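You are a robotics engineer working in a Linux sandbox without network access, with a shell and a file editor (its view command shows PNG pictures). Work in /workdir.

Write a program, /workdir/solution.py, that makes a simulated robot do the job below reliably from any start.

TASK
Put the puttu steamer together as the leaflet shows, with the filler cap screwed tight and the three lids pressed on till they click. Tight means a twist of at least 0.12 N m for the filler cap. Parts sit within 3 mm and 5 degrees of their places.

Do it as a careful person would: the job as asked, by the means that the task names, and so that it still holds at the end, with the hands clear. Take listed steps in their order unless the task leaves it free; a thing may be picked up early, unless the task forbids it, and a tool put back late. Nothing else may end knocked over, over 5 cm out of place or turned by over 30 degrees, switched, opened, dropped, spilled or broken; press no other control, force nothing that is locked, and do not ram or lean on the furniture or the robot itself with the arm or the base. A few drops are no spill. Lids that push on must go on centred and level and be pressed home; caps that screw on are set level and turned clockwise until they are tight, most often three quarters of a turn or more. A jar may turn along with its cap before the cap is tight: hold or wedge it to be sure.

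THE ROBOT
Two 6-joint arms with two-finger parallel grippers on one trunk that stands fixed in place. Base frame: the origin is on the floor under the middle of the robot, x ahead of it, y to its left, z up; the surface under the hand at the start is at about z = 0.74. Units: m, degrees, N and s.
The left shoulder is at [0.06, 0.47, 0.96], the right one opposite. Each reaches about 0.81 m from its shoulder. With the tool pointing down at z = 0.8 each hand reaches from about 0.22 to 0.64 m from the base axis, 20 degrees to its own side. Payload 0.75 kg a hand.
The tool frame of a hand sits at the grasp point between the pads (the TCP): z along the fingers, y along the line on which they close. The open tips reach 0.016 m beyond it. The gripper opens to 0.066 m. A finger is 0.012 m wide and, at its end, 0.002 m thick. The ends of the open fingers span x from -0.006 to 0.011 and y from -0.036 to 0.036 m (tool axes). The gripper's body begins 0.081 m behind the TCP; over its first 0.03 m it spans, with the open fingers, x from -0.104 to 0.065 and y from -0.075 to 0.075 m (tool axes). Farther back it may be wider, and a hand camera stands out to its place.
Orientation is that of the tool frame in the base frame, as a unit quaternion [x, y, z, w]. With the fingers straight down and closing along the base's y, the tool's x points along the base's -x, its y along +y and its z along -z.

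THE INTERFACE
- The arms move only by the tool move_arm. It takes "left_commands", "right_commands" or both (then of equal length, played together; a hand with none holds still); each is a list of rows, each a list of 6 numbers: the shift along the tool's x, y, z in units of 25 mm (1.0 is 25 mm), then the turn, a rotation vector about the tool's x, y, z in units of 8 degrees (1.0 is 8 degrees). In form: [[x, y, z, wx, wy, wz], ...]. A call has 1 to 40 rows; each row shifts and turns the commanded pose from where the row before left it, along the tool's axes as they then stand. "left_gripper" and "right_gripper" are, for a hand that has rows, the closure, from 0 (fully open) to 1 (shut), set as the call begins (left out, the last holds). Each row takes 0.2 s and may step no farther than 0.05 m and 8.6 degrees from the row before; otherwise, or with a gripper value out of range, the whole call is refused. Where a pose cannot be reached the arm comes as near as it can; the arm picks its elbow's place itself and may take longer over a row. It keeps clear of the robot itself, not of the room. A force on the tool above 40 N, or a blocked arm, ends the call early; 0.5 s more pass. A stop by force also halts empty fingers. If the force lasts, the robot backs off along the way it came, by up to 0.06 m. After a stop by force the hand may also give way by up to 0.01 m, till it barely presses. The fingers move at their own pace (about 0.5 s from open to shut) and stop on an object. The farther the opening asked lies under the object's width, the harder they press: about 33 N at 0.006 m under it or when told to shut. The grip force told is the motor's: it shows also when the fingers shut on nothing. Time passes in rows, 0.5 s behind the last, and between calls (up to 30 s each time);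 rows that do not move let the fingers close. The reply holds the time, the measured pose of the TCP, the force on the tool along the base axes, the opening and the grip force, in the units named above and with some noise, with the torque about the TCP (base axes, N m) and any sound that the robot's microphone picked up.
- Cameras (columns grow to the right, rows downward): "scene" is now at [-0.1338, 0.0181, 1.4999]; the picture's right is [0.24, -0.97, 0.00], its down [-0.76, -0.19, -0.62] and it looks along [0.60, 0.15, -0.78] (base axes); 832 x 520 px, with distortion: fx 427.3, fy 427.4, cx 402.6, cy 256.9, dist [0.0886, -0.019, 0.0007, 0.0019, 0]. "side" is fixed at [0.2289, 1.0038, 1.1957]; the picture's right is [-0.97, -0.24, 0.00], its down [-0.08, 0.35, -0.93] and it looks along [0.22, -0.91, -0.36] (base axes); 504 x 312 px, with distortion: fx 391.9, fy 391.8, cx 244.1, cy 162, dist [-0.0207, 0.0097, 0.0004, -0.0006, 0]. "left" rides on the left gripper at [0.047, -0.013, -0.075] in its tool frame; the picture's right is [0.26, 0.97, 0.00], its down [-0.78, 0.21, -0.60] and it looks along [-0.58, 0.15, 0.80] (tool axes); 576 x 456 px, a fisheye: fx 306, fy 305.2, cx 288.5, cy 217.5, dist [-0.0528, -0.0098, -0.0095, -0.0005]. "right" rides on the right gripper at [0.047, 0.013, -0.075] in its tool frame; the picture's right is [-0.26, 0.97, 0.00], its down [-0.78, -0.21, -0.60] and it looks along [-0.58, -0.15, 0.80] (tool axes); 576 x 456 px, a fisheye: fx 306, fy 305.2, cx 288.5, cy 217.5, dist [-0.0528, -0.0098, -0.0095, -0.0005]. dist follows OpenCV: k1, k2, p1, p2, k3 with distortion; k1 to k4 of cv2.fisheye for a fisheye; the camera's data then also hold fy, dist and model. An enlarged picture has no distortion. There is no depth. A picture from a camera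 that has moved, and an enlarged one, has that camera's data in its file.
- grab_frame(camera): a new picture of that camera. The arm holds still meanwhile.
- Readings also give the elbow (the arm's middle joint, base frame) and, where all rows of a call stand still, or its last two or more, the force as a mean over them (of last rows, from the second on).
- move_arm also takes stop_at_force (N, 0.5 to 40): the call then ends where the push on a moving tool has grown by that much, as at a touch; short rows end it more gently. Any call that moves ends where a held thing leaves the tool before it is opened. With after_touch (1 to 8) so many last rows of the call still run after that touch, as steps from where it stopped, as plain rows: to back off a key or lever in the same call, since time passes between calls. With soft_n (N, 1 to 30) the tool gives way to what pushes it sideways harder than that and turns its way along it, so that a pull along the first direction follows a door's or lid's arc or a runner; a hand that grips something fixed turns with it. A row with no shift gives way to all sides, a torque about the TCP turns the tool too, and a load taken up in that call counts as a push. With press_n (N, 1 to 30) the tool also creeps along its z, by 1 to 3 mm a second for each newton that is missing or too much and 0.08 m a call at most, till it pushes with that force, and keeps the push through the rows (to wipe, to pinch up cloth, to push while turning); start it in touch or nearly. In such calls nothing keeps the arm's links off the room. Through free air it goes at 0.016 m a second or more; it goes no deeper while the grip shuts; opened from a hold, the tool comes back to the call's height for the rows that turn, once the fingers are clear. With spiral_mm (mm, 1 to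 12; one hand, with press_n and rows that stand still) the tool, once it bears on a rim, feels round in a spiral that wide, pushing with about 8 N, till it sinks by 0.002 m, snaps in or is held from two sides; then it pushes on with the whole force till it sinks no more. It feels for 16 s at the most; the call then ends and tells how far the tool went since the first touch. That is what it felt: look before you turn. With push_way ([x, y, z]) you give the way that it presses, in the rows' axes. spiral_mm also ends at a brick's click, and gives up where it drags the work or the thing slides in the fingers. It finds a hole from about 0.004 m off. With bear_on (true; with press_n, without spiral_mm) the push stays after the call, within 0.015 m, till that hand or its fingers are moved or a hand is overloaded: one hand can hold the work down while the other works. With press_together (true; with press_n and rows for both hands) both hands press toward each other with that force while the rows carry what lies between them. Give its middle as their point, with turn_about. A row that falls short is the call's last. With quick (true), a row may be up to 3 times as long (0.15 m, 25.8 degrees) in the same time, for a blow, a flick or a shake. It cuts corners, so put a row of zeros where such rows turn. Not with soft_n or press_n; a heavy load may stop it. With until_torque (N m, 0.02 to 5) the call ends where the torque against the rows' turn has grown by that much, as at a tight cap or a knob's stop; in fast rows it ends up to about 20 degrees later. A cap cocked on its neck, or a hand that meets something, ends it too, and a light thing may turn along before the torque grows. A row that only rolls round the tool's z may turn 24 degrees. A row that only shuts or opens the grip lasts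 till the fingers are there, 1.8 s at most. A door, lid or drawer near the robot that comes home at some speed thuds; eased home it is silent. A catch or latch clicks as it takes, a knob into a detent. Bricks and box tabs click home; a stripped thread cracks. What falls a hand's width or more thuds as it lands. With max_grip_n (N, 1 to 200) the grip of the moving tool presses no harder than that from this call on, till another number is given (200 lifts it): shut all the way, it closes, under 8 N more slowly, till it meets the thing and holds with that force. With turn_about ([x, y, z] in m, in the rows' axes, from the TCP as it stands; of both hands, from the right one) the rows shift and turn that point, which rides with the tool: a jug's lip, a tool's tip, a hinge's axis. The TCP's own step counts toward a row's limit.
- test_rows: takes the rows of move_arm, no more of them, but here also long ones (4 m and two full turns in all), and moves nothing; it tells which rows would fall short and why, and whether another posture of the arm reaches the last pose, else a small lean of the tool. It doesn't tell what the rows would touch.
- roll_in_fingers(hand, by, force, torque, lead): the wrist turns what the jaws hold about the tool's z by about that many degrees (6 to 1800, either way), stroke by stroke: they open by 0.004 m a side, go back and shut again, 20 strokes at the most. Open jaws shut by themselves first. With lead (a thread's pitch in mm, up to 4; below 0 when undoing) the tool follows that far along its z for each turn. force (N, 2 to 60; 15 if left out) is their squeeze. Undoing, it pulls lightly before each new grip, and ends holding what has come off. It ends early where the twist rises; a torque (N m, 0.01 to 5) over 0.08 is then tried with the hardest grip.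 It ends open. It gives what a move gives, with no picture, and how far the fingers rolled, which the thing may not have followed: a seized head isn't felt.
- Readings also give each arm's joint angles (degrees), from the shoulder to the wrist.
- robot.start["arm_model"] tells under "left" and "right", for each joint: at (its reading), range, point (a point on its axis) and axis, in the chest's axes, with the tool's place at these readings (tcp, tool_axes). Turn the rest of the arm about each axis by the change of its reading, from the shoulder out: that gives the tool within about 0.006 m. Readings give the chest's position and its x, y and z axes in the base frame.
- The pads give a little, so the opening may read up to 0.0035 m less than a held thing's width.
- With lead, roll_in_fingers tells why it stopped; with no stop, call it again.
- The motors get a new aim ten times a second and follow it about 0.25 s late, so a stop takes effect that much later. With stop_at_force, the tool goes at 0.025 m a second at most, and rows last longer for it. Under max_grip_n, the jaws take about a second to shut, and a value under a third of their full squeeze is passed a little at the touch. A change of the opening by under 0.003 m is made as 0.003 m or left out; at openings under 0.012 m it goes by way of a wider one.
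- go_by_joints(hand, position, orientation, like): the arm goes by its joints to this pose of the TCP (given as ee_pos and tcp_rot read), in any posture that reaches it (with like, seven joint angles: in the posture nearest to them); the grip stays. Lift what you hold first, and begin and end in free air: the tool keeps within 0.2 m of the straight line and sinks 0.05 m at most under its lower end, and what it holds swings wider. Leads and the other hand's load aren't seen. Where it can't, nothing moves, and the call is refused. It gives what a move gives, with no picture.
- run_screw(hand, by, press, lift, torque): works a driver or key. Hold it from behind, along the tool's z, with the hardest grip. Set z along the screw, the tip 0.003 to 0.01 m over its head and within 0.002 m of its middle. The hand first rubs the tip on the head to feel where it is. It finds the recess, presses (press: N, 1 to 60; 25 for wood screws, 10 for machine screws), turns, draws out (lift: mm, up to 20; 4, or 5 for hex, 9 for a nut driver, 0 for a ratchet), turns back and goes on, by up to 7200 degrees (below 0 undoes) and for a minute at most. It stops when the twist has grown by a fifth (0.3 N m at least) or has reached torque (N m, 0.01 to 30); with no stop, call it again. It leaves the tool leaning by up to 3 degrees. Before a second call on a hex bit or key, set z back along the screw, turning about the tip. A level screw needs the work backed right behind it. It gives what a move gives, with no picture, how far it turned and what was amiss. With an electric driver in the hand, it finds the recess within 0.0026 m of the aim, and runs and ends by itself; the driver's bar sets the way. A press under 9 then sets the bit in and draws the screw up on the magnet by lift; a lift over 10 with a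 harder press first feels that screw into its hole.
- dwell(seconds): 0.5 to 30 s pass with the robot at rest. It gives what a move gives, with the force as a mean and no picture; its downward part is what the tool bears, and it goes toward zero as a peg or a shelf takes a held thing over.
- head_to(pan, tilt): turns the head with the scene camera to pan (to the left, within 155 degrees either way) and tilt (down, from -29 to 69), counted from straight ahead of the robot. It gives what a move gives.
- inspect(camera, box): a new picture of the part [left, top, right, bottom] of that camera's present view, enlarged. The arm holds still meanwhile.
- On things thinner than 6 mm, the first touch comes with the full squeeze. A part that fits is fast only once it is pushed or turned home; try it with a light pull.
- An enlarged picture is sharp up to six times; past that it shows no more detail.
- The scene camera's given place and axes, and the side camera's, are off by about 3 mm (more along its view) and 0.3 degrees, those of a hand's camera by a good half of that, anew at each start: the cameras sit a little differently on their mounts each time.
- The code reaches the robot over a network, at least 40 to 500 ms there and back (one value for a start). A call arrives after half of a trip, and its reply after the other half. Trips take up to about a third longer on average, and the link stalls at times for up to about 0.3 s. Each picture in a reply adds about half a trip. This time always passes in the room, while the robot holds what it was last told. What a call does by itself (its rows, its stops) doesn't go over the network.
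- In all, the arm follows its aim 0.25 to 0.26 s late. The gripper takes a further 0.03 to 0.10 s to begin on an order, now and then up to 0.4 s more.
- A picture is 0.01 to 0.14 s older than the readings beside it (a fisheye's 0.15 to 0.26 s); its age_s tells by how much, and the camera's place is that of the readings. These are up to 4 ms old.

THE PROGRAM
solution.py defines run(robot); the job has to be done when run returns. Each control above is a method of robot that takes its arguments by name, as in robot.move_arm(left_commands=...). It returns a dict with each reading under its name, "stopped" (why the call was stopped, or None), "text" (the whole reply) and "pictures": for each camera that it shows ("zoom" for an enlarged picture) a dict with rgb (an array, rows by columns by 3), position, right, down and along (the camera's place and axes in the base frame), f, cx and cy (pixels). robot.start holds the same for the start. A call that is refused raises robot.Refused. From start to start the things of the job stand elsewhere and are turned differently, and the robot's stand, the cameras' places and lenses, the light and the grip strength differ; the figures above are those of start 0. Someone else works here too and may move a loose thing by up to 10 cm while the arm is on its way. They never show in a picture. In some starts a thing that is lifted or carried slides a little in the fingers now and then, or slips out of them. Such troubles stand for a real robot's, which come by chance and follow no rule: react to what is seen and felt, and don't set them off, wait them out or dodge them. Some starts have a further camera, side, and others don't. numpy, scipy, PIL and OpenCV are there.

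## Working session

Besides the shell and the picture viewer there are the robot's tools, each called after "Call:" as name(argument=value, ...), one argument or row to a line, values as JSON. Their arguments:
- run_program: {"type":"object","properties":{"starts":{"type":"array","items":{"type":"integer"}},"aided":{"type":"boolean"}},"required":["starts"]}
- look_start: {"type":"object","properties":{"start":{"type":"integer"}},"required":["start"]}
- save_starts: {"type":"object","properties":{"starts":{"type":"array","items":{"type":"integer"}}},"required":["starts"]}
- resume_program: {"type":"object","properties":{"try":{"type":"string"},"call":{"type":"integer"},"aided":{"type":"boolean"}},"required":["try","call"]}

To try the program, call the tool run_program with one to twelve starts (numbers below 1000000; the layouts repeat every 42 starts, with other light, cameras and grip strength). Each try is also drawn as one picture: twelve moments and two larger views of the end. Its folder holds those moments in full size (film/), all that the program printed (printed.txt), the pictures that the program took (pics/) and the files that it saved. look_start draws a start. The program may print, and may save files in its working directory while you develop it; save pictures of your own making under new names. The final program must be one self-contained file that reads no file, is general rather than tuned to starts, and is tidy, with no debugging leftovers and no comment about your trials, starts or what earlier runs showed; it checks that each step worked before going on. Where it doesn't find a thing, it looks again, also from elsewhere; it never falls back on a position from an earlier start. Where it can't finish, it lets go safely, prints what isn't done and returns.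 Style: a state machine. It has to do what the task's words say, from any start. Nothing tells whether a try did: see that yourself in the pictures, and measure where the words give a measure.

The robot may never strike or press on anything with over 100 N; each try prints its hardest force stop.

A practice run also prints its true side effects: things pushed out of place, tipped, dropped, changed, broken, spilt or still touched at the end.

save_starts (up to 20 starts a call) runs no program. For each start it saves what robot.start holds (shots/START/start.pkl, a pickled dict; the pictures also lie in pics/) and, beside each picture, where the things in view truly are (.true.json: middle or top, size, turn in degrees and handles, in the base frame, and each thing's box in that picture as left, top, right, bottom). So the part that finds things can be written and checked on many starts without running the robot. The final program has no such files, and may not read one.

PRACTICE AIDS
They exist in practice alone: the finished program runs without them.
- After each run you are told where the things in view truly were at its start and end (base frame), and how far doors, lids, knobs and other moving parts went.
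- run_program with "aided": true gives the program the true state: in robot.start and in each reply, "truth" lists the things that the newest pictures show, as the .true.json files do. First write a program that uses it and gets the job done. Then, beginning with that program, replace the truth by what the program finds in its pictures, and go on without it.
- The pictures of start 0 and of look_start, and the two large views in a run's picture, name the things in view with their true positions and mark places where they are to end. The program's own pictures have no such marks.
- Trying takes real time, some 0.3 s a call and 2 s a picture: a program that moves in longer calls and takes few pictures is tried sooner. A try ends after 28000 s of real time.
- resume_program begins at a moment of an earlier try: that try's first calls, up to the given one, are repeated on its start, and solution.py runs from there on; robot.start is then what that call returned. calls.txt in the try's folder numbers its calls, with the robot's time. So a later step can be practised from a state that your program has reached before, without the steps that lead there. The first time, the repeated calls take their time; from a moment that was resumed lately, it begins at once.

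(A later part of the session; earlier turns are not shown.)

```bash
cd /workdir; ls; ls src dev tmp | head -100; wc -l src/*
```

```text
dev
pics
runs
shots
solution.py
src
src_old
start0
tmp
dev:
aligns.py
b.sh
base.py
build.py
cal1.py
cal2.py
cal3.py
cal4.py
checks.py
dbg.py
dbg_old.py
drops.py
dry.py
e1.py
e2.py
e3.py
e4.py
ed.py
fallen.py
final.py
fing.py
fing2.py
fing3.py
fric.py
fric2.py
geo.py
k1.py
k2.py
k3.py
k4.py
l.sh
lean.py
lint.py
mock.py
mont.py
off.py
prof.py
rings.py
s1.py
s2.py
sh.sh
surv.py
tail.py
topple.py
v1.py

src:
10_math.py
20_parts.py
30_vision.py
40_arm.py
50_scene.py
60_plan.py
70_job.py

tmp:
a1.txt
a2.txt
cal1.pkl
checks.txt
dryA.txt
dryB.txt
dry_a.txt
dry_b.txt
e.py
e1.py
e2.py
e3.py
final_037.py
fing.pkl
geo.pkl
geo_0_0_scene.png
geo_0_10_scene.png
geo_0_11_side.png
geo_0_12_scene.png
geo_0_13_side.png
geo_0_14_scene.png
geo_0_15_side.png
geo_0_1_side.png
geo_0_2_scene.png
geo_0_3_side.png
geo_0_4_scene.png
geo_0_5_side.png
geo_0_6_scene.png
geo_0_7_side.png
geo_0_8_scene.png
geo_0_9_side.png
geo_12_32_scene.png
geo_12_33_side.png
geo_12_34_scene.png
geo_12_35_side.png
geo_12_36_scene.png
geo_12_37_side.png
geo_12_38_scene.png
geo_12_39_side.png
geo_12_40_scene.png
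geo_12_41_side.png
geo_12_42_scene.png
geo_12_43_side.png
   174 src/10_math.py
   140 src/20_parts.py
   207 src/30_vision.py
   282 src/40_arm.py
   311 src/50_scene.py
   279 src/60_plan.py
   706 src/70_job.py
  2099 total
```

```bash
cd /workdir; cat src/70_job*
```

```text
# ---------------------------------------------------------------- the job

LEAFLET = [("plate", 0), ("cap", 0)] + [(kind, n) for kind in ("ring", "tube", "sleeve", "sieve", "lid") for n in range(3)]

# Where each kind sits: on what, how high on it, how high above that it first meets something, from how high above
# it the hand may let it slide the rest of the way, and how closely it has to be aimed (mm).
SEATS = {
    "plate": ("pot", 78, 7, 0, 1.1),
    "cap": ("plate", 36.5, 8, 0, 0.7),
    "ring": ("plate", 10, 20.4, 21, 1.5),
    "tube": ("plate", 17, 13.4, 0, 1.5),
    "sleeve": ("tube", 45, 105, 66, 1.5),
    "sieve": ("tube", 13.4, 136.6, 45, 1.0),
    "lid": ("tube", 143, 7, 0, 1.2),
}
SNUG = spread((0.8, 0.8, 1.5), (1.2, 1.2, 3))
PLAY = {"plate": spread(1.5, (1.2, 1.2, 3)), "ring": spread(1.0, 2.0), "sieve": spread(1.3, 1.2)}  # of a part on its seat
FASTENED = "cap", "lid"
EASY_REACH = 0.565  # from the shoulder to the pot, for the cap to be turned with the fingers straight down
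TIGHT = 0.22  # N m as read: 0.12, the wrist's friction and a margin
PATIENCE = 9  # troubles with one step


def tool_pose(arm, way, reach, height, lean=0.0, roll=0.0):
    """A tool pose by direction, distance from the shoulder, height, lean and roll, as for the left arm (degrees)."""
    way, lean, roll = np.radians([way * arm.side, lean, roll * arm.side])
    return pose(np.r_[arm.shoulder[:2], height] + reach * heading(way), spin(2, way) @ spin(1, np.pi - lean) @ spin(2, roll))


def sits(part, seat):
    return norm(part.pos - seat_pose(seat)[:3, 3]) < 0.003 and angle_between(part.axis, seat.holder.axis) < 4


class Job:
    """A state machine: each state does one thing, checks it and returns the next state."""

    def __init__(self, robot):
        self.robot, self.scene = robot, Scene(robot)
        self.planner = Planner(self.scene)
        self.fitted, self.troubles, self.searches, self.missed = {}, Counter(), Counter(), Counter()
        self.arm = self.step = self.part = self.seat = self.way = self.planned_hold = None
        self.board_area = self.nozzles = None
        self.strokes, self.resists, self.looks = 0, False, 0

    def run(self, state=None):
        state = state or self.survey
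        while state:
            note("state", self, state)
            try:
                state = state()
            except (Trouble, self.robot.Refused) as trouble:
                print(f"{state.__name__}: {trouble}")
                note("TROUBLE", trouble)
                self.troubles[self.step] += 1
                self.planner.failed += [self.way.q[-1]] if self.way else []
                state = getattr(trouble, "remedy", None) or self.recover
                if self.giving_up:
                    state = self.recover if self.troubles[self.step] <= PATIENCE + 3 else None
        print("Not done: " + ", ".join(f"{kind} {n + 1}" for kind, n in self.todo) if self.todo else "The steamer is put together.")

    @property
    def giving_up(self):
        return self.troubles[self.step] > PATIENCE

    @property
    def todo(self):
        return [step for step in LEAFLET if step not in self.fitted]

    # -- moves

    def fly(self, arm, goal):
        if not (arm.sure and arm.load):
            arm.take_over()
        way, room = self.planner.route(arm, goal)
        arm.parked = False
        if not arm.load:
            return arm.follow(way, 0.28, room=room)
        for leg in way:
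            arm.follow([leg], 0.18, room=room)
            self.mind_load()

    def park(self, *arms):
        for arm in arms:
            if not arm.parked:
                self.fly(arm, arm.solve(tool_pose(arm, 25, 0.27, 1.07, 0, 60)))
                arm.parked = True

    def travel(self, arm, goal):
        """Move an arm through free air, with the other one put aside."""
        self.park(*(other for other in self.scene.arms if other is not arm))
        self.fly(arm, goal)

    def rise(self, height, speed=0.07):
        """Go straight up; where the arm is too short for that, back along the fingers or less far."""
        arm, back = self.arm, -self.arm.T[:3, 2]
        for share, way in itertools.product((1, 0.6, 0.3), (UP, 0.6 * (UP + back), back)):
            legs = arm.legs(shifted(arm.T, share * height * way))
            if legs:
                return arm.follow(legs, speed)

    def lower_to(self, height, speed):
        """Lower the held part along the axis of its seat; tells by how much it fell short."""
        self.arm.go_straight([self.tool_over_seat(height)], speed, free=False)
        note("lower", height / MM, self.offset / MM, self.arm.force)
        return self.offset[2] - height

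    def clear_view(self):
        """Open the fingers wide, out of the camera's way."""
        self.arm.set_opening(OPEN)
        self.arm.pause(2)
        self.looks = 0

    def close_on(self, tool):
        """Shut the fingers on the part with the tool at that pose."""
        arm, part, grip = self.arm, self.part, GRIPS[self.part.kind]
        across, along = {"ring": (2.2, 0.8), "cap": (1.1, 3), "lid": (1.2, 3)}.get(part.kind, (1.6, 1.2 if fallen(part) else 5))
        arm.settle(np.zeros(3), tool[:3, 3], across * MM, along * MM)
        arm.shut(grip.force)
        note("grasp", part.kind, arm.gap, twist_between(tool, arm.T))
        if not self.gripping():
            self.missed[arm, part.kind] += 1
            raise Trouble(f"the fingers closed to {arm.gap / MM:.0f} mm on the {part.kind}")
        T = presented(part)[0]
        astray = apply(inverse(arm.T) @ T, grip.height * MM * UP)[1] - hold_for(part.kind, 0)[1, 3]
        part.put(arm, shifted(T, -astray * arm.T[:3, 1]), 0)
        part.put(arm, part.T, self.slippage(1.5))
        arm.load = part

    def mind_load(self):
        """Notice if the part has gone, or if the fingers have slid from the plate's neck to its thread."""
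        arm, part = self.arm, self.part
        if not self.gripping():
            raise Trouble(f"the {part.kind} has left the fingers")
        if part.kind == "plate" and arm.gap < 0.0135 and bare(self.hold) < 28:
            part.put(arm, shifted(part.T, (bare(self.hold) - 38) * MM * part.axis), self.slippage(3))
            raise Trouble("the plate has slid down in the fingers")

    def let_go(self, T):
        """Open the fingers; the part then lies at about T."""
        arm, part, holder = self.arm, self.part, self.seat.holder
        if part.kind in FASTENED:
            arm.relax()
        arm.open_to(parted(part.kind))
        arm.load = None
        part.put(holder, T, PLAY.get(part.kind, SNUG) if self.mounting else STANDING)
        self.jostle()

    def jostle(self):
        """What bears the part may have been pushed a little."""
        for bearer in self.seat.holder.stack if self.mounting else ():
            bearer.loosen(spread((0.7, 0.7, 0.05), (0.1, 0.1, 0.7)))

    # -- measures

    @property
    def mounting(self):
        return self.seat.holder is not self.scene.board

    @property
    def hold(self):
        return inverse(self.arm.T) @ self.part.T

    @property
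    def offset(self):
        return apply(inverse(seat_pose(self.seat)), self.part.pos)

    @property
    def seated(self):
        """The part's pose if it sits in its place."""
        target = seat_pose(self.seat)
        return pose(target[:3, 3], swing(self.part.axis, target[:3, 2]) @ self.part.T[:3, :3])

    @property
    def caught(self):
        """Whether the part has been let go on its seat or on the way down to it."""
        return self.mounting and self.part.parent is self.seat.holder and norm(self.offset[:2]) < 0.012

    @property
    def threaded(self):
        """Whether the part is the cap and has come down on its thread, so that it must not be lifted."""
        return self.part.kind == "cap" and self.mounting and norm(self.offset[:2]) < 0.01 and self.offset[2] < 0.0068

    def sighted(self, higher):
        """The part's pose if it is that much higher than thought, on the same line of sight from the head."""
        sight = self.part.pos - self.scene.head.pos
        return shifted(self.part.T, higher * sight / sight[2])

    def slippage(self, size):
        """How unsure the held part's place is if it has slid and turned between the pads by about that many mm and degrees."""
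        pads = inverse(self.hold) @ pose(UP * GRIPS[self.part.kind].pad * MM)
        lever = carried(np.kron(np.eye(2), pads[:3, :3]), -pads[:3, 3])
        return lever @ spread(size * np.array([1, 0.4, 1]), size * np.array([0.6, 1, 0.6])) @ lever.T

    def gripping(self):
        width = GRIPS[self.part.kind].width
        least = 9 if self.part.kind == "plate" else max(width - 5, 0.4 * width)
        return least < self.arm.gap / MM < width + 2.5

    def clicked(self):
        return self.part.kind == "lid" and self.mounting and ("snap" in self.arm.heard or "click" in self.arm.heard)

    def look(self, **options):
        return self.scene.look([self.part] + [self.seat.holder] * self.mounting, self.arm, **options)

    def tool_over_seat(self, height):
        """The tool's pose with the held part that high above its seat."""
        return shifted(seat_pose(self.seat) @ pose(rot=spin(2, self.way.yaw)), height * UP) @ inverse(self.hold)

    def hook_poses(self):
        tools = self.planner.hooking(self.arm, self.part, self.hold, self.seat, self.tool_over_seat(self.seat.stroke), 0)[1]
        if tools is None:
            raise Trouble(f"no room to hook the {self.part.kind} on")
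        return tools

    def caught_poses(self):
        """How the part may lie if it was caught on its way down to the seat."""
        seat, kind = seat_pose(self.seat), self.part.kind
        flat = [shifted(seat, height * UP) for height in np.arange(0.006, self.seat.stroke + 0.003, 0.005)]
        if kind == "ring":
            return flat + [seat @ pose((RADIUS[kind] * np.sin(tilt) * UP - 9 * tilt ** 2 * high) * MM, turn(tilt * np.cross(high, UP)))
                           for tilt in np.radians([21, 13, 26]) for high in heading(np.radians(np.arange(0, 360, 20)))]
        return flat

    def slid_poses(self):
        """How the held part may lie if it has turned between the pads or sunk."""
        pads = self.arm.T @ pose(UP * GRIPS[self.part.kind].pad * MM)
        return [shifted(pads @ pose(rot=spin(1, np.radians(turned))) @ inverse(pads) @ self.part.T, -sunk * MM * UP)
                for sunk in (0, 7, 14) for turned in (0, 7, -7, 14, -14, 22, -22, 31, -31)][1:]

    def seat_for(self, kind, n):
        holder, height, *lengths = SEATS[kind]
        holder = self.scene.all("pot")[0] if holder == "pot" else self.fitted[holder, n * (holder == "tube")]
        offset, yaws = height * UP, ANY_YAW
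        inward = inverse(holder.T)[:3] @ np.r_[self.scene.left.shoulder, 1]
        if kind == "plate":
            yaws = np.arctan2(inward[1], inward[0]) + np.radians(np.add.outer([0, 120, 240], [-8, 0, 8]).ravel())
        elif kind in ("ring", "tube"):
            self.nozzles = self.nozzles or sorted(NOZZLES, key=lambda nozzle: nozzle @ inward)
            offset = offset + self.nozzles[n]
        return Seat(holder, offset, *np.multiply(lengths, MM), yaws)

    def pot_too_far(self):
        return norm((self.scene.all("pot")[0].pos - self.scene.left.shoulder)[:2]) - EASY_REACH

    # -- states

    def survey(self):
        """Put the arms aside, find the parts, and learn from them where the hands truly are."""
        scene = self.scene
        self.park(*scene.arms)
        scene.aim_head()
        scene.find(scene.tiles())
        if not scene.all("pot"):
            raise Trouble("the pot is not to be seen")
        for arm, way in ((scene.right, -42), (scene.left, -25)):
            for turned, reach, height, lean, roll in ((0, 0.42, 1.02, 0, 0), (-12, 0.52, 1.0, 28, 150), (8, 0.4, 0.98, 0, 80)):
                self.travel(arm, arm.solve(tool_pose(arm, way + turned, reach, height, lean, roll)))
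                scene.look([], arm)
        standing = np.array([part.pos[:2] for part in scene.parts if scene.on_board(part)])
        self.board_area = cv2.convexHull(standing.astype(np.float32))
        return self.search if scene.missing else self.choose

    def review(self):
        """Put the arms aside and take stock."""
        self.park(*self.scene.arms)
        self.scene.review()
        return self.search if self.scene.missing and self.searches[self.step] < 3 and not self.giving_up else self.resume

    def search(self):
        """Look for the missing parts with the hands' cameras, first around where one was last seen."""
        scene = self.scene
        self.searches[self.step] += 1
        targets = [np.array([x, y, scene.board.pos[2]]) for x, y in
                   itertools.product(*(np.linspace(low + 0.09, high - 0.09, int((high - low) / 0.16)) for low, high in WORK_AREA))]
        for target in sorted(targets, key=lambda target: norm(target - scene.last_seen)):
            for arm in sorted(scene.arms, key=lambda arm: norm(target - arm.shoulder)):
                postures = scene.missing and not arm.load and self.planner.viewpoints(arm, target, (0.2, 0.29))
                if postures:
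                    arm.set_opening(OPEN)
                    self.travel(arm, min(postures, key=lambda q: abs(q[5] - arm.q[5])))
                    scene.search_from(arm, target)
                    break
        return self.resume

    def resume(self):
        """Go on from where things are now."""
        self.fitted = {step: part for step, part in self.fitted.items() if part in self.scene.parts and part.stack[1:]}
        if not (self.arm and self.arm.load):
            unchecked = self.part in self.scene.parts and self.part not in self.fitted.values() and self.part.kind not in FASTENED
            return self.check if unchecked and self.caught else self.choose
        return self.carry if self.todo[0] == self.step and self.seat.holder in self.scene.parts else self.set_down

    def choose(self):
        """Take up the leaflet's next step: pick a part for it, and have it handed on if it is out of reach."""
        scene = self.scene
        if self.giving_up or not self.todo:
            return self.finish
        if self.board_area is None:
            return self.survey
        if scene.doubted:
            return self.review
        kind, n = self.step = self.todo[0]
        if not scene.all("pot"):
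            raise Trouble("the pot is not to be seen")
        seat = self.seat_for(kind, n)
        loose = sorted((part for part in scene.all(kind) if part not in self.fitted.values()),
                       key=lambda part: norm(part.pos - scene.left.shoulder))
        loose = [part for part in loose if part.parent is not scene.board] or loose
        if not loose:
            raise Trouble(f"no {kind} is to be seen")
        if kind not in FASTENED and sits(loose[0], seat):
            self.fitted[self.step] = loose[0]
            return self.choose
        plans = []
< truncated lines 315-413 >
...le(f"the fingers don't get round the {part.kind}")
        caught = self.caught
        self.close_on(tool)
        self.rise(HOVER + caught * max(self.seat.stroke - self.offset[2] - 0.012, 0), 0.05)
        self.mind_load()
        return self.carry

    def carry(self):
        arm = self.arm
        ways = self.planner.ways_to_seat(arm, self.part, self.hold, self.seat)
        if not ways:
            raise Trouble(f"no way to seat the {self.part.kind}", self.set_down)
        self.planned_hold = self.hold
        roll = -2.4 if self.part.kind == "cap" else arm.q[5]
        self.way = min(ways, key=lambda way: way.cost + ((way.q[0, 5] - roll) / 2) ** 2)
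        note("way", self.way.cost, np.degrees(self.way.q[0]), self.way.short)
        self.travel(arm, self.way.q[-1])
        return self.align

    def align(self):
        """See how the part lies in the hand and against its seat, and bring it just over that."""
        arm, part, seat = self.arm, self.part, self.seat
        part.loosen(self.slippage(1.5))
        hooked = self.mounting and part.kind in HOOKS
        for _ in range(1 + (seat.within < 0.8 * MM)):
            self.mind_load()
            if not self.look() and not self.look(else_at=self.slid_poses()):
                self.scene.doubted |= set(getattr(seat.holder, "stack", ()))
                raise Trouble(f"the {part.kind} is not seen in the hand over its place")
            note("seen", self.offset / MM, angle_between(part.axis, UP), twist_between(self.planned_hold, self.hold) * np.repeat([1000, 57.3], 3))
            if norm(apply(self.hold, SKIN[part.kind]) - apply(self.planned_hold, SKIN[part.kind])).max() > 0.012 \
                    or norm(self.offset[:2]) > 0.025:
                return self.carry
            if hooked and bare(self.hold) < 1.8 and self.troubles[self.step] < PATIENCE - 1:
                raise Trouble(f"the {part.kind} lies too deep in the fingers", self.set_down)
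            poised = self.hook_poses()[0] if hooked else \
                arm.tool(arm.solve(self.tool_over_seat(seat.stroke)) - np.eye(6)[1] * 0.005 / self.reach)
            if norm(poised[:3, 3] - arm.pos) > 0.003:
                arm.go_straight([poised], 0.03)
            part.loosen(self.slippage(0.3))
        foot = self.hold[:3, 3]
        arm.settle(foot, apply(poised, foot), seat.within, 3.3 * seat.within)
        return self.hook if hooked else self.enter if self.mounting else self.lower

    def hook(self):
        arm, part = self.arm, self.part
        for tool in self.hook_poses()[1:]:
            arm.go_straight([tool], 0.02, free=False)
            note("hook", self.offset / MM - self.seat.stroke / MM * UP, twist_between(tool, arm.T) * np.repeat([1000, 57.3], 3), arm.force)
        self.jostle()
        if part.kind == "ring":  # the finger inside it can't pass the nozzle, so it is let go just below the top
            for beyond in (0.0007, 0.0015, 0.0025):
                short = self.offset[2] - self.seat.stroke + min(bare(self.hold) - 0.1, 3.7) * MM
                if short > 0:
                    arm.dip((short + beyond) / self.reach)
                    note("dip", self.offset / MM - self.seat.stroke / MM * UP, arm.force)
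            return self.release
        if self.offset[2] > self.seat.stroke - 0.002:
            raise Trouble(f"the {part.kind} doesn't go on")
        return self.press if part.kind == "lid" else self.lower

    @property
    def reach(self):
        return norm((self.part.pos - self.arm.shoulder)[:2])

    def enter(self):
        """Let the part down past the first rim that it has to clear."""
        arm, part, seat = self.arm, self.part, self.seat
        for depth in (self.offset[2] - seat.stroke + 0.005, 0.003):
            if self.offset[2] > seat.stroke - 0.0022:
                arm.dip(depth / self.reach)
                note("enter", seat.stroke / MM, self.offset / MM, arm.force)
        self.jostle()
        if part.kind == "cap":
            return self.start_thread
        if self.offset[2] > seat.stroke - 0.002:
            part.put(arm, self.sighted(np.clip(seat.stroke - self.offset[2], -0.005, 0)), part.slack)  # it stands on the rim
            raise Trouble(f"the {part.kind} doesn't go in")
        return self.lower

    def lower(self):
        end = self.way.short or (0.0015 if self.part.kind == "ring" else -0.002)
        for length in (0.02, 0.04):
            if self.offset[2] > end + length + 0.012 and self.lower_to(self.offset[2] - length, 0.035) > 0.008:
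                raise Trouble(f"the {self.part.kind} sticks")
        if self.lower_to(end, 0.03) > 0.008:
            raise Trouble(f"the {self.part.kind} doesn't go down")
        return self.draw_near if self.part.kind == "plate" and self.mounting and self.pot_too_far() > 0.006 else self.release

    def draw_near(self):
        """Pull the pot closer, by the plate that now sits in it."""
        arm, pot, far = self.arm, self.seat.holder, self.pot_too_far()
        others = [part for part in self.scene.parts if part not in (pot, self.part)]
        ways = spin(2, np.radians([0, 15, -15, 30, -30, 45, -45])) @ unit((arm.shoulder - pot.pos) * (1, 1, 0))
        ways *= max(min(far, 0.04), far - 0.012)
        room = np.minimum(self.planner.distance(pot.skin + ways[:, None], others), 0.012)
        before = self.part.pos
        arm.go_straight([shifted(self.tool_over_seat(-0.002), ways[room.argmax()])], 0.02, free=False)
        pot.put(pot.parent, shifted(pot.T, (self.part.pos - before) * (1, 1, 0)), STANDING)
        return self.release

    def start_thread(self):
        """Give the cap a first small turn and see that it has come down on the thread."""
        arm = self.arm
        self.strokes, self.resists, upright = 0, False, angle_between(arm.T[:3, 2], -UP) < 4
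        arm.send([arm.pressing(arm.q, 3)] * 3)
        if upright and self.offset[2] > 0.006:
            arm.roll_to(min(np.degrees(arm.aim[5]) + 60, 165), 10)
        if self.offset[2] > 0.006:
            arm.pause(2)
            self.part.loosen(spread(1, 1))
            if not (self.look() and self.threaded):
                raise Trouble("the cap doesn't take the thread")
        return self.screw if upright else self.regrip

    def screw(self):
        """Turn the cap as far as the wrist goes, or till it resists."""
        arm = self.arm
        self.strokes += 1
        if self.strokes > 9:
            raise Trouble("the cap doesn't get tight")
        arm.send([arm.pressing(arm.q, 3)] * 3)
        self.resists = self.resists or bool(arm.roll_to(140, 10, until_torque=0.08)["stopped"]) or arm.torque[2] > 0.12
        note("stroke", self.resists, np.degrees(arm.q[5]), self.offset / MM, arm.torque, arm.force)
        if not self.gripping():
            raise Trouble("the cap has left the fingers")
        return self.tighten if self.resists else self.regrip

    def tighten(self):
        """Bear down on the cap, which keeps the plate from turning along, and twist it till it is tight."""
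        arm, plate, felt = self.arm, self.seat.holder, [0.0]
        arm.send([arm.aim + arm.pressing(arm.q, 19) - arm.pressing(arm.q, 3)] * 4)
        plate.loosen(spread((1, 1, 0), (0, 0, 6)))
        plate.parent.loosen(spread((2, 2, 0), 0))
        while np.degrees(arm.aim[5]) < 168 and len(felt) <= 14:
            arm.roll_to(np.degrees(arm.aim[5]) + 4, 4)
            felt.append(arm.torque[2])
            note("tighten", np.degrees(arm.q[5]), self.offset / MM, arm.torque, arm.force)
            if np.mean(sorted(felt)[-2:]) > TIGHT:
                return self.fastened
        self.resists = len(felt) <= 14 or np.mean(felt) > 0.1
        return self.regrip

    def regrip(self):
        """Let go of the cap, turn the wrist back and take it again."""
        arm, part, target = self.arm, self.part, seat_pose(self.seat)
        self.let_go(shifted(target, UP * np.clip(self.offset[2], 0, 0.005)))

        def upright(roll):
            return np.r_[arm.solve(pose(part.pos, target[:3, :3]) @ inverse(hold_for("cap", 0)))[:5], roll]

        if angle_between(arm.T[:3, 2], -UP) > 4:
            arm.go_straight([arm.tool(upright(arm.q[5]))], 0.05)
        arm.roll_to(-165, 22)
        arm.pause(1)
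        if not self.look(head=False):
            self.scene.doubted.add(part)
            raise Trouble("the cap is not seen on the neck")
        note("regrip", self.offset / MM)
        goal = upright(arm.q[5])
        arm.follow([goal[None]], 0.02)
        self.close_on(arm.tool(goal))
        return self.screw

    def press(self):
        """Push the lid straight down, harder and harder, till it clicks."""
        arm = self.arm
        for force in (6, 12, 17, 21, 25, 29, 33):
            arm.send([arm.pressing(arm.solve(self.tool_over_seat(self.offset[2])), force)] * 4)
            note("press", force, self.offset / MM, arm.force, arm.heard)
            if self.clicked():
                return self.fastened
        raise Trouble("the lid doesn't click")

    def fastened(self):
        """The part was felt tight or heard to click, so it is not to be taken again."""
        self.fitted[self.step] = self.part
        return self.release

    def release(self):
        back, held = self.seat.stroke + 0.6 * HOVER - self.offset[2], self.arm.T
        self.let_go(self.seated)
        if self.part.kind == "ring" and self.mounting:  # the inner finger must not drag it up again
            self.arm.go_straight([shifted(held, 0.005 * (UP - held[:3, 1]))], 0.03, free=False)
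        self.rise(max(back, hover(self.arm.T, self.part.top)))
        if not self.mounting:
            return self.choose
        self.clear_view()
        return self.check

    def check(self):
        """See that the part sits in its place."""
        part, seat = self.part, self.seat
        part.put(seat.holder, self.seated, part.slack)
        self.looks += 1
        if not self.look(least=0.55 if part.kind == "sieve" else 0.72, else_at=self.caught_poses()):
            part.put(seat.holder, self.seated, part.slack)
            if self.looks < 3:
                return self.look_again
            self.scene.doubted.add(part)
            raise Trouble(f"the {part.kind} is not seen in its place")
        tilt = angle_between(part.axis, seat.holder.axis)
        note("CHECK", part.kind, self.offset / MM, tilt)
        if sits(part, seat):
            if part.kind not in FASTENED:
                self.fitted[self.step] = part
            return self.choose
        if part.kind != "ring" and self.looks < 2:
            return self.look_again
        wedged = part.kind == "ring" and norm(self.offset[:2]) < 0.004 and tilt < 19 + 4 * (self.troubles[self.step] % 2)
        raise Trouble(f"the {part.kind} doesn't sit in its place", self.tamp if wedged else self.choose)

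    def look_again(self):
        """Bring the hand's camera over the seat from another side."""
        arm = self.arm
        postures = self.planner.viewpoints(arm, seat_pose(self.seat)[:3, 3] + self.seat.stroke * UP, (0.08, 0.12, 0.18))
        if postures:
            self.travel(arm, max(postures, key=lambda q: abs(wrapped(q[5] - arm.q[5]))))
        return self.check

    def tamp(self):
        """Free a ring that hangs askew on its nozzle: with the fingers shut, wipe its high side down and outward."""
        arm, part, target = self.scene.left, self.part, seat_pose(self.seat)
        self.arm, high = arm, unit(-part.axis * (1, 1, 0))
        edge = (part.at(HEIGHT["ring"]) + RADIUS["ring"] * MM * swing(UP, part.axis) @ high - target[:3, 3]) @ high
        start = max(edge + (-0.0004 if self.troubles[self.step] % 2 else 0.0006), 0.0233)
        path = target[:3, 3] + np.array([(start, 0.016), (start, 0.006), (0.0262, -0.003), (0.0262, -0.007)]) @ (high, UP) + self.seat.stroke * UP
        over = pose(path[0], np.column_stack([np.cross(high, UP), high, UP]))

        def check(q):
            wide = self.planner.clearance(arm, q, 0, met=part.stack + self.scene.all("cap"))[0].min()
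            return (crowding(wide) + abs(q[0, 5] - arm.q[5]) / 2 if wide > 0.003 else np.inf), 0.0

        for lean in (0, 15, -15, 30, -30):
            ways = self.planner.ways(arm, over, pose(FINGERTIPS, spin(1, np.radians(lean) - np.pi)), np.array([0, np.pi]), np.array([-0.023, 0, 0.025]), check)
            if ways:
                break
        else:
            raise Trouble("no way to push the ring down")
        arm.set_opening(0)
        self.travel(arm, ways[0].q[-1])
        self.look(head=False)
        tools = shifted(arm.tool(ways[0].q[1]), path - path[0] + seat_pose(self.seat)[:3, 3] - target[:3, 3])
        arm.go_straight([tools[0]], 0.03)
        arm.settle(FINGERTIPS, apply(tools[0], FINGERTIPS), 0.001, 0.005)
        arm.go_straight(tools[1:], 0.02, free=False)
        note("tamp", start / MM, twist_between(tools[-1], arm.T)[:3] / MM, arm.force)
        part.put(self.seat.holder, seat_pose(self.seat), part.slack)
        self.jostle()
        arm.go_straight([shifted(arm.T, 0.004 * high + 0.01 * UP), shifted(arm.T, 0.004 * high + 0.045 * UP)], 0.05)
        self.clear_view()
        return self.check

    def recover(self):
        """After any trouble: back off, and go on with what is still in the hand or else take stock."""
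        arm, part = self.arm, self.part
        if arm and arm.load:
            arm.pause(3)
            near = norm(self.offset[:2]) < 0.02
            if self.clicked():
                return self.fastened
            if near and self.mounting and not self.gripping():  # it may have dropped into its place
                return self.release
            if self.gripping() and self.threaded:
                return self.release if self.giving_up else self.regrip
            if self.gripping():
                self.rise(max(0.01, near * (self.seat.stroke + 0.6 * HOVER - self.offset[2])))
                if self.giving_up or self.troubles[self.step] % 3 == 0:
                    return self.set_down
                return self.review if self.scene.doubted else self.carry
            self.scene.lose(part)
            arm.load = None
        if arm and not arm.parked:
            arm.open_to(GRIPS[part.kind].opening * MM)
            self.rise(0.055)
        return self.review

    def set_down(self):
        """Stand the held part on the board, to take it afresh."""
        for spot in self.free_spots(self.arm, self.part):
            if self.planner.ways_to_seat(self.arm, self.part, self.hold, spot):
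                self.seat = spot
                return self.carry
        raise Trouble(f"no place to stand the {self.part.kind}")

    def finish(self):
        """Take the hands away and see that everything still is in its place."""
        self.park(*self.scene.arms)
        if not self.todo and not self.scene.look([self.fitted["tube", n] for n in range(3)]):
            raise Trouble("the steamer doesn't look right", self.review)


def run(robot):
    Job(robot).run()
```

```bash
cd /workdir; sed -n 312,416p src/70_job.py
```

```text
            self.fitted[self.step] = loose[0]
            return self.choose
        plans = []
        for part in loose:
            plan = self.planner.transfer(scene.left, part, seat)
            if plan:
                plans.append((plan[0], scene.left, part, seat, plan[1]))
                if plan[1].cost < 1:
                    break
        if min([plan[4].cost for plan in plans], default=np.inf) > 2.5:
            for part in loose:
                relay = self.relay(scene.right, part, seat) or not plans and self.relay(scene.left, part, seat)
                if relay:
                    plans.append(relay)
                    break
        if not plans:
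            self.part, self.seat = loose[0], seat
            if kind == "ring" and self.caught:
                return self.tamp
            raise Trouble(f"no way to bring a {kind} to its place", self.make_room)
        note("plans", [(round(float(p[0]), 1), p[1].name, p[2].pos, round(angle_between(p[4].hold[:3, 2], -UP))) for p in plans])
        _, self.arm, self.part, self.seat, self.way = min(plans, key=lambda plan: plan[0])
        return self.approach

    def free_spots(self, arm, part, shunned=None):
        """Free places on the board for an arm to stand a part, those first where the left arm can take it well."""
        scene = self.scene
        grid = np.array([(x, y, scene.board.pos[2]) for x, y in itertools.product(*(np.arange(*ends, 0.015) for ends in WORK_AREA))
                         if cv2.pointPolygonTest(self.board_area, (x, y), True) > 0.012])
        others = [other for other in scene.parts if other is not part]
        room = np.min([norm((grid - other.pos)[:, :2]) - RADIUS[other.kind] * MM for other in others], 0) - RADIUS[part.kind] * MM
        shade = np.max([other.skin[:, 2].max() - grid[:, 2] - norm((grid - other.pos)[:, :2]) for other in others], 0)
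        costs = np.maximum(norm(grid - scene.left.shoulder) - 0.56, 0) + np.maximum(norm(grid - arm.shoulder) - 0.6, 0) \
            + 2 * np.maximum(0.05 - room, 0) + np.maximum(shade, 0) + np.where(room > 0.012, 0, np.inf)
        if shunned:
            costs += 3 * np.maximum(0.14 - norm(grid - shunned.pos), 0)
        places = []
        for k in np.argsort(costs):
            if len(places) < 10 and np.isfinite(costs[k]) and all(norm(grid[k] - other) > 0.025 for other in places):
                places.append(grid[k])
        return [Seat(scene.board, apply(inverse(scene.board.T), place) / MM, 0.003, 0, 0.005, ANY_YAW) for place in places]

    def relay(self, arm, part, seat):
        """A plan for an arm to stand a part where the left arm can take it well."""
        planner, left, was, best = self.planner, self.scene.left, part.local, None
        if norm((part.pos - arm.shoulder)[:2]) > norm((part.pos - left.shoulder)[:2]) + 0.06:
            return None
        for tried, spot in enumerate(self.free_spots(arm, part)):
            if best and tried >= 3:
                break
            first = planner.transfer(arm, part, spot)
            part.local = pose(spot.offset * MM)
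            second = first and planner.transfer(left, part, seat)
            part.local = was
            if second and (not best or second[0] + 0.3 * first[0] + 2 < best[0]):
                best = second[0] + 0.3 * first[0] + 2, arm, part, spot, first[1]
        return best

    def make_room(self):
        """Stand the loose part that most hems in the wanted one somewhere else."""
        scene, wanted = self.scene, self.part
        loose = [part for part in scene.parts if part.parent is scene.board and part.kind != "pot" and part is not wanted]

        def out_of_reach(*without):
            parts, scene.parts = scene.parts, [part for part in scene.parts if part not in without]
            ways = any(self.planner.ways_to_take(arm, wanted, hold) for arm in scene.arms for hold in holds_for(wanted))
            scene.parts = parts
            return not ways

        if out_of_reach(*loose):
            return self.review
        for part in sorted(sorted(loose, key=lambda part: norm(part.pos - wanted.pos) - part.extent)[:4], key=out_of_reach):
            for arm in sorted(scene.arms, key=lambda arm: norm(part.pos - arm.shoulder)):
                for spot in self.free_spots(arm, part, wanted):
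                    plan = self.planner.transfer(arm, part, spot)
                    if plan:
                        self.arm, self.part, self.seat, self.way = arm, part, spot, plan[1]
                        return self.approach
        return self.review

    def approach(self):
        """Bring the open hand over the part and see exactly where that is."""
        arm, part = self.arm, self.part
        arm.set_opening(GRIPS[part.kind].opening * MM)
        self.travel(arm, self.way.q[-1])
        part.loosen(spread((1, 1, 0.1), 0.05))
        beside_board = [self.sighted(-BOARD_THICKNESS)] if self.troubles[self.step] and self.scene.on_board(part) else ()
        if not self.scene.look([part], arm, head=False, else_at=beside_board):
            self.scene.doubted.add(part)
            raise Trouble(f"the {part.kind} is not where it was")
        if self.scene.doubted and self.troubles[self.step] < 2:
            raise Trouble("something has been moved")
        return self.regrip if self.threaded else self.grasp

    def grasp(self):
        arm, part = self.arm, self.part
        tool = presented(part)[0] @ pose(rot=spin(2, self.way.yaw)) @ inverse(self.way.hold)
        if part.kind == "ring" and not hung(part):
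            tool = shifted(tool, -min(self.missed[arm, "ring"], 2) * 0.8 * MM * UP)  # the tips ride over it if they are too high
        arm.go_straight([shifted(tool, (hover(tool, part.top) - 0.012) * UP), shifted(tool, 0.0005 * UP)], 0.045)
        if norm(arm.pos - tool[:3, 3]) > 0.009:
            raise Trouble(f"the fingers don't get round the {part.kind}")
        caught = self.caught
        self.close_on(tool)
        self.rise(HOVER + caught * max(self.seat.stroke - self.offset[2] - 0.012, 0), 0.05)
```

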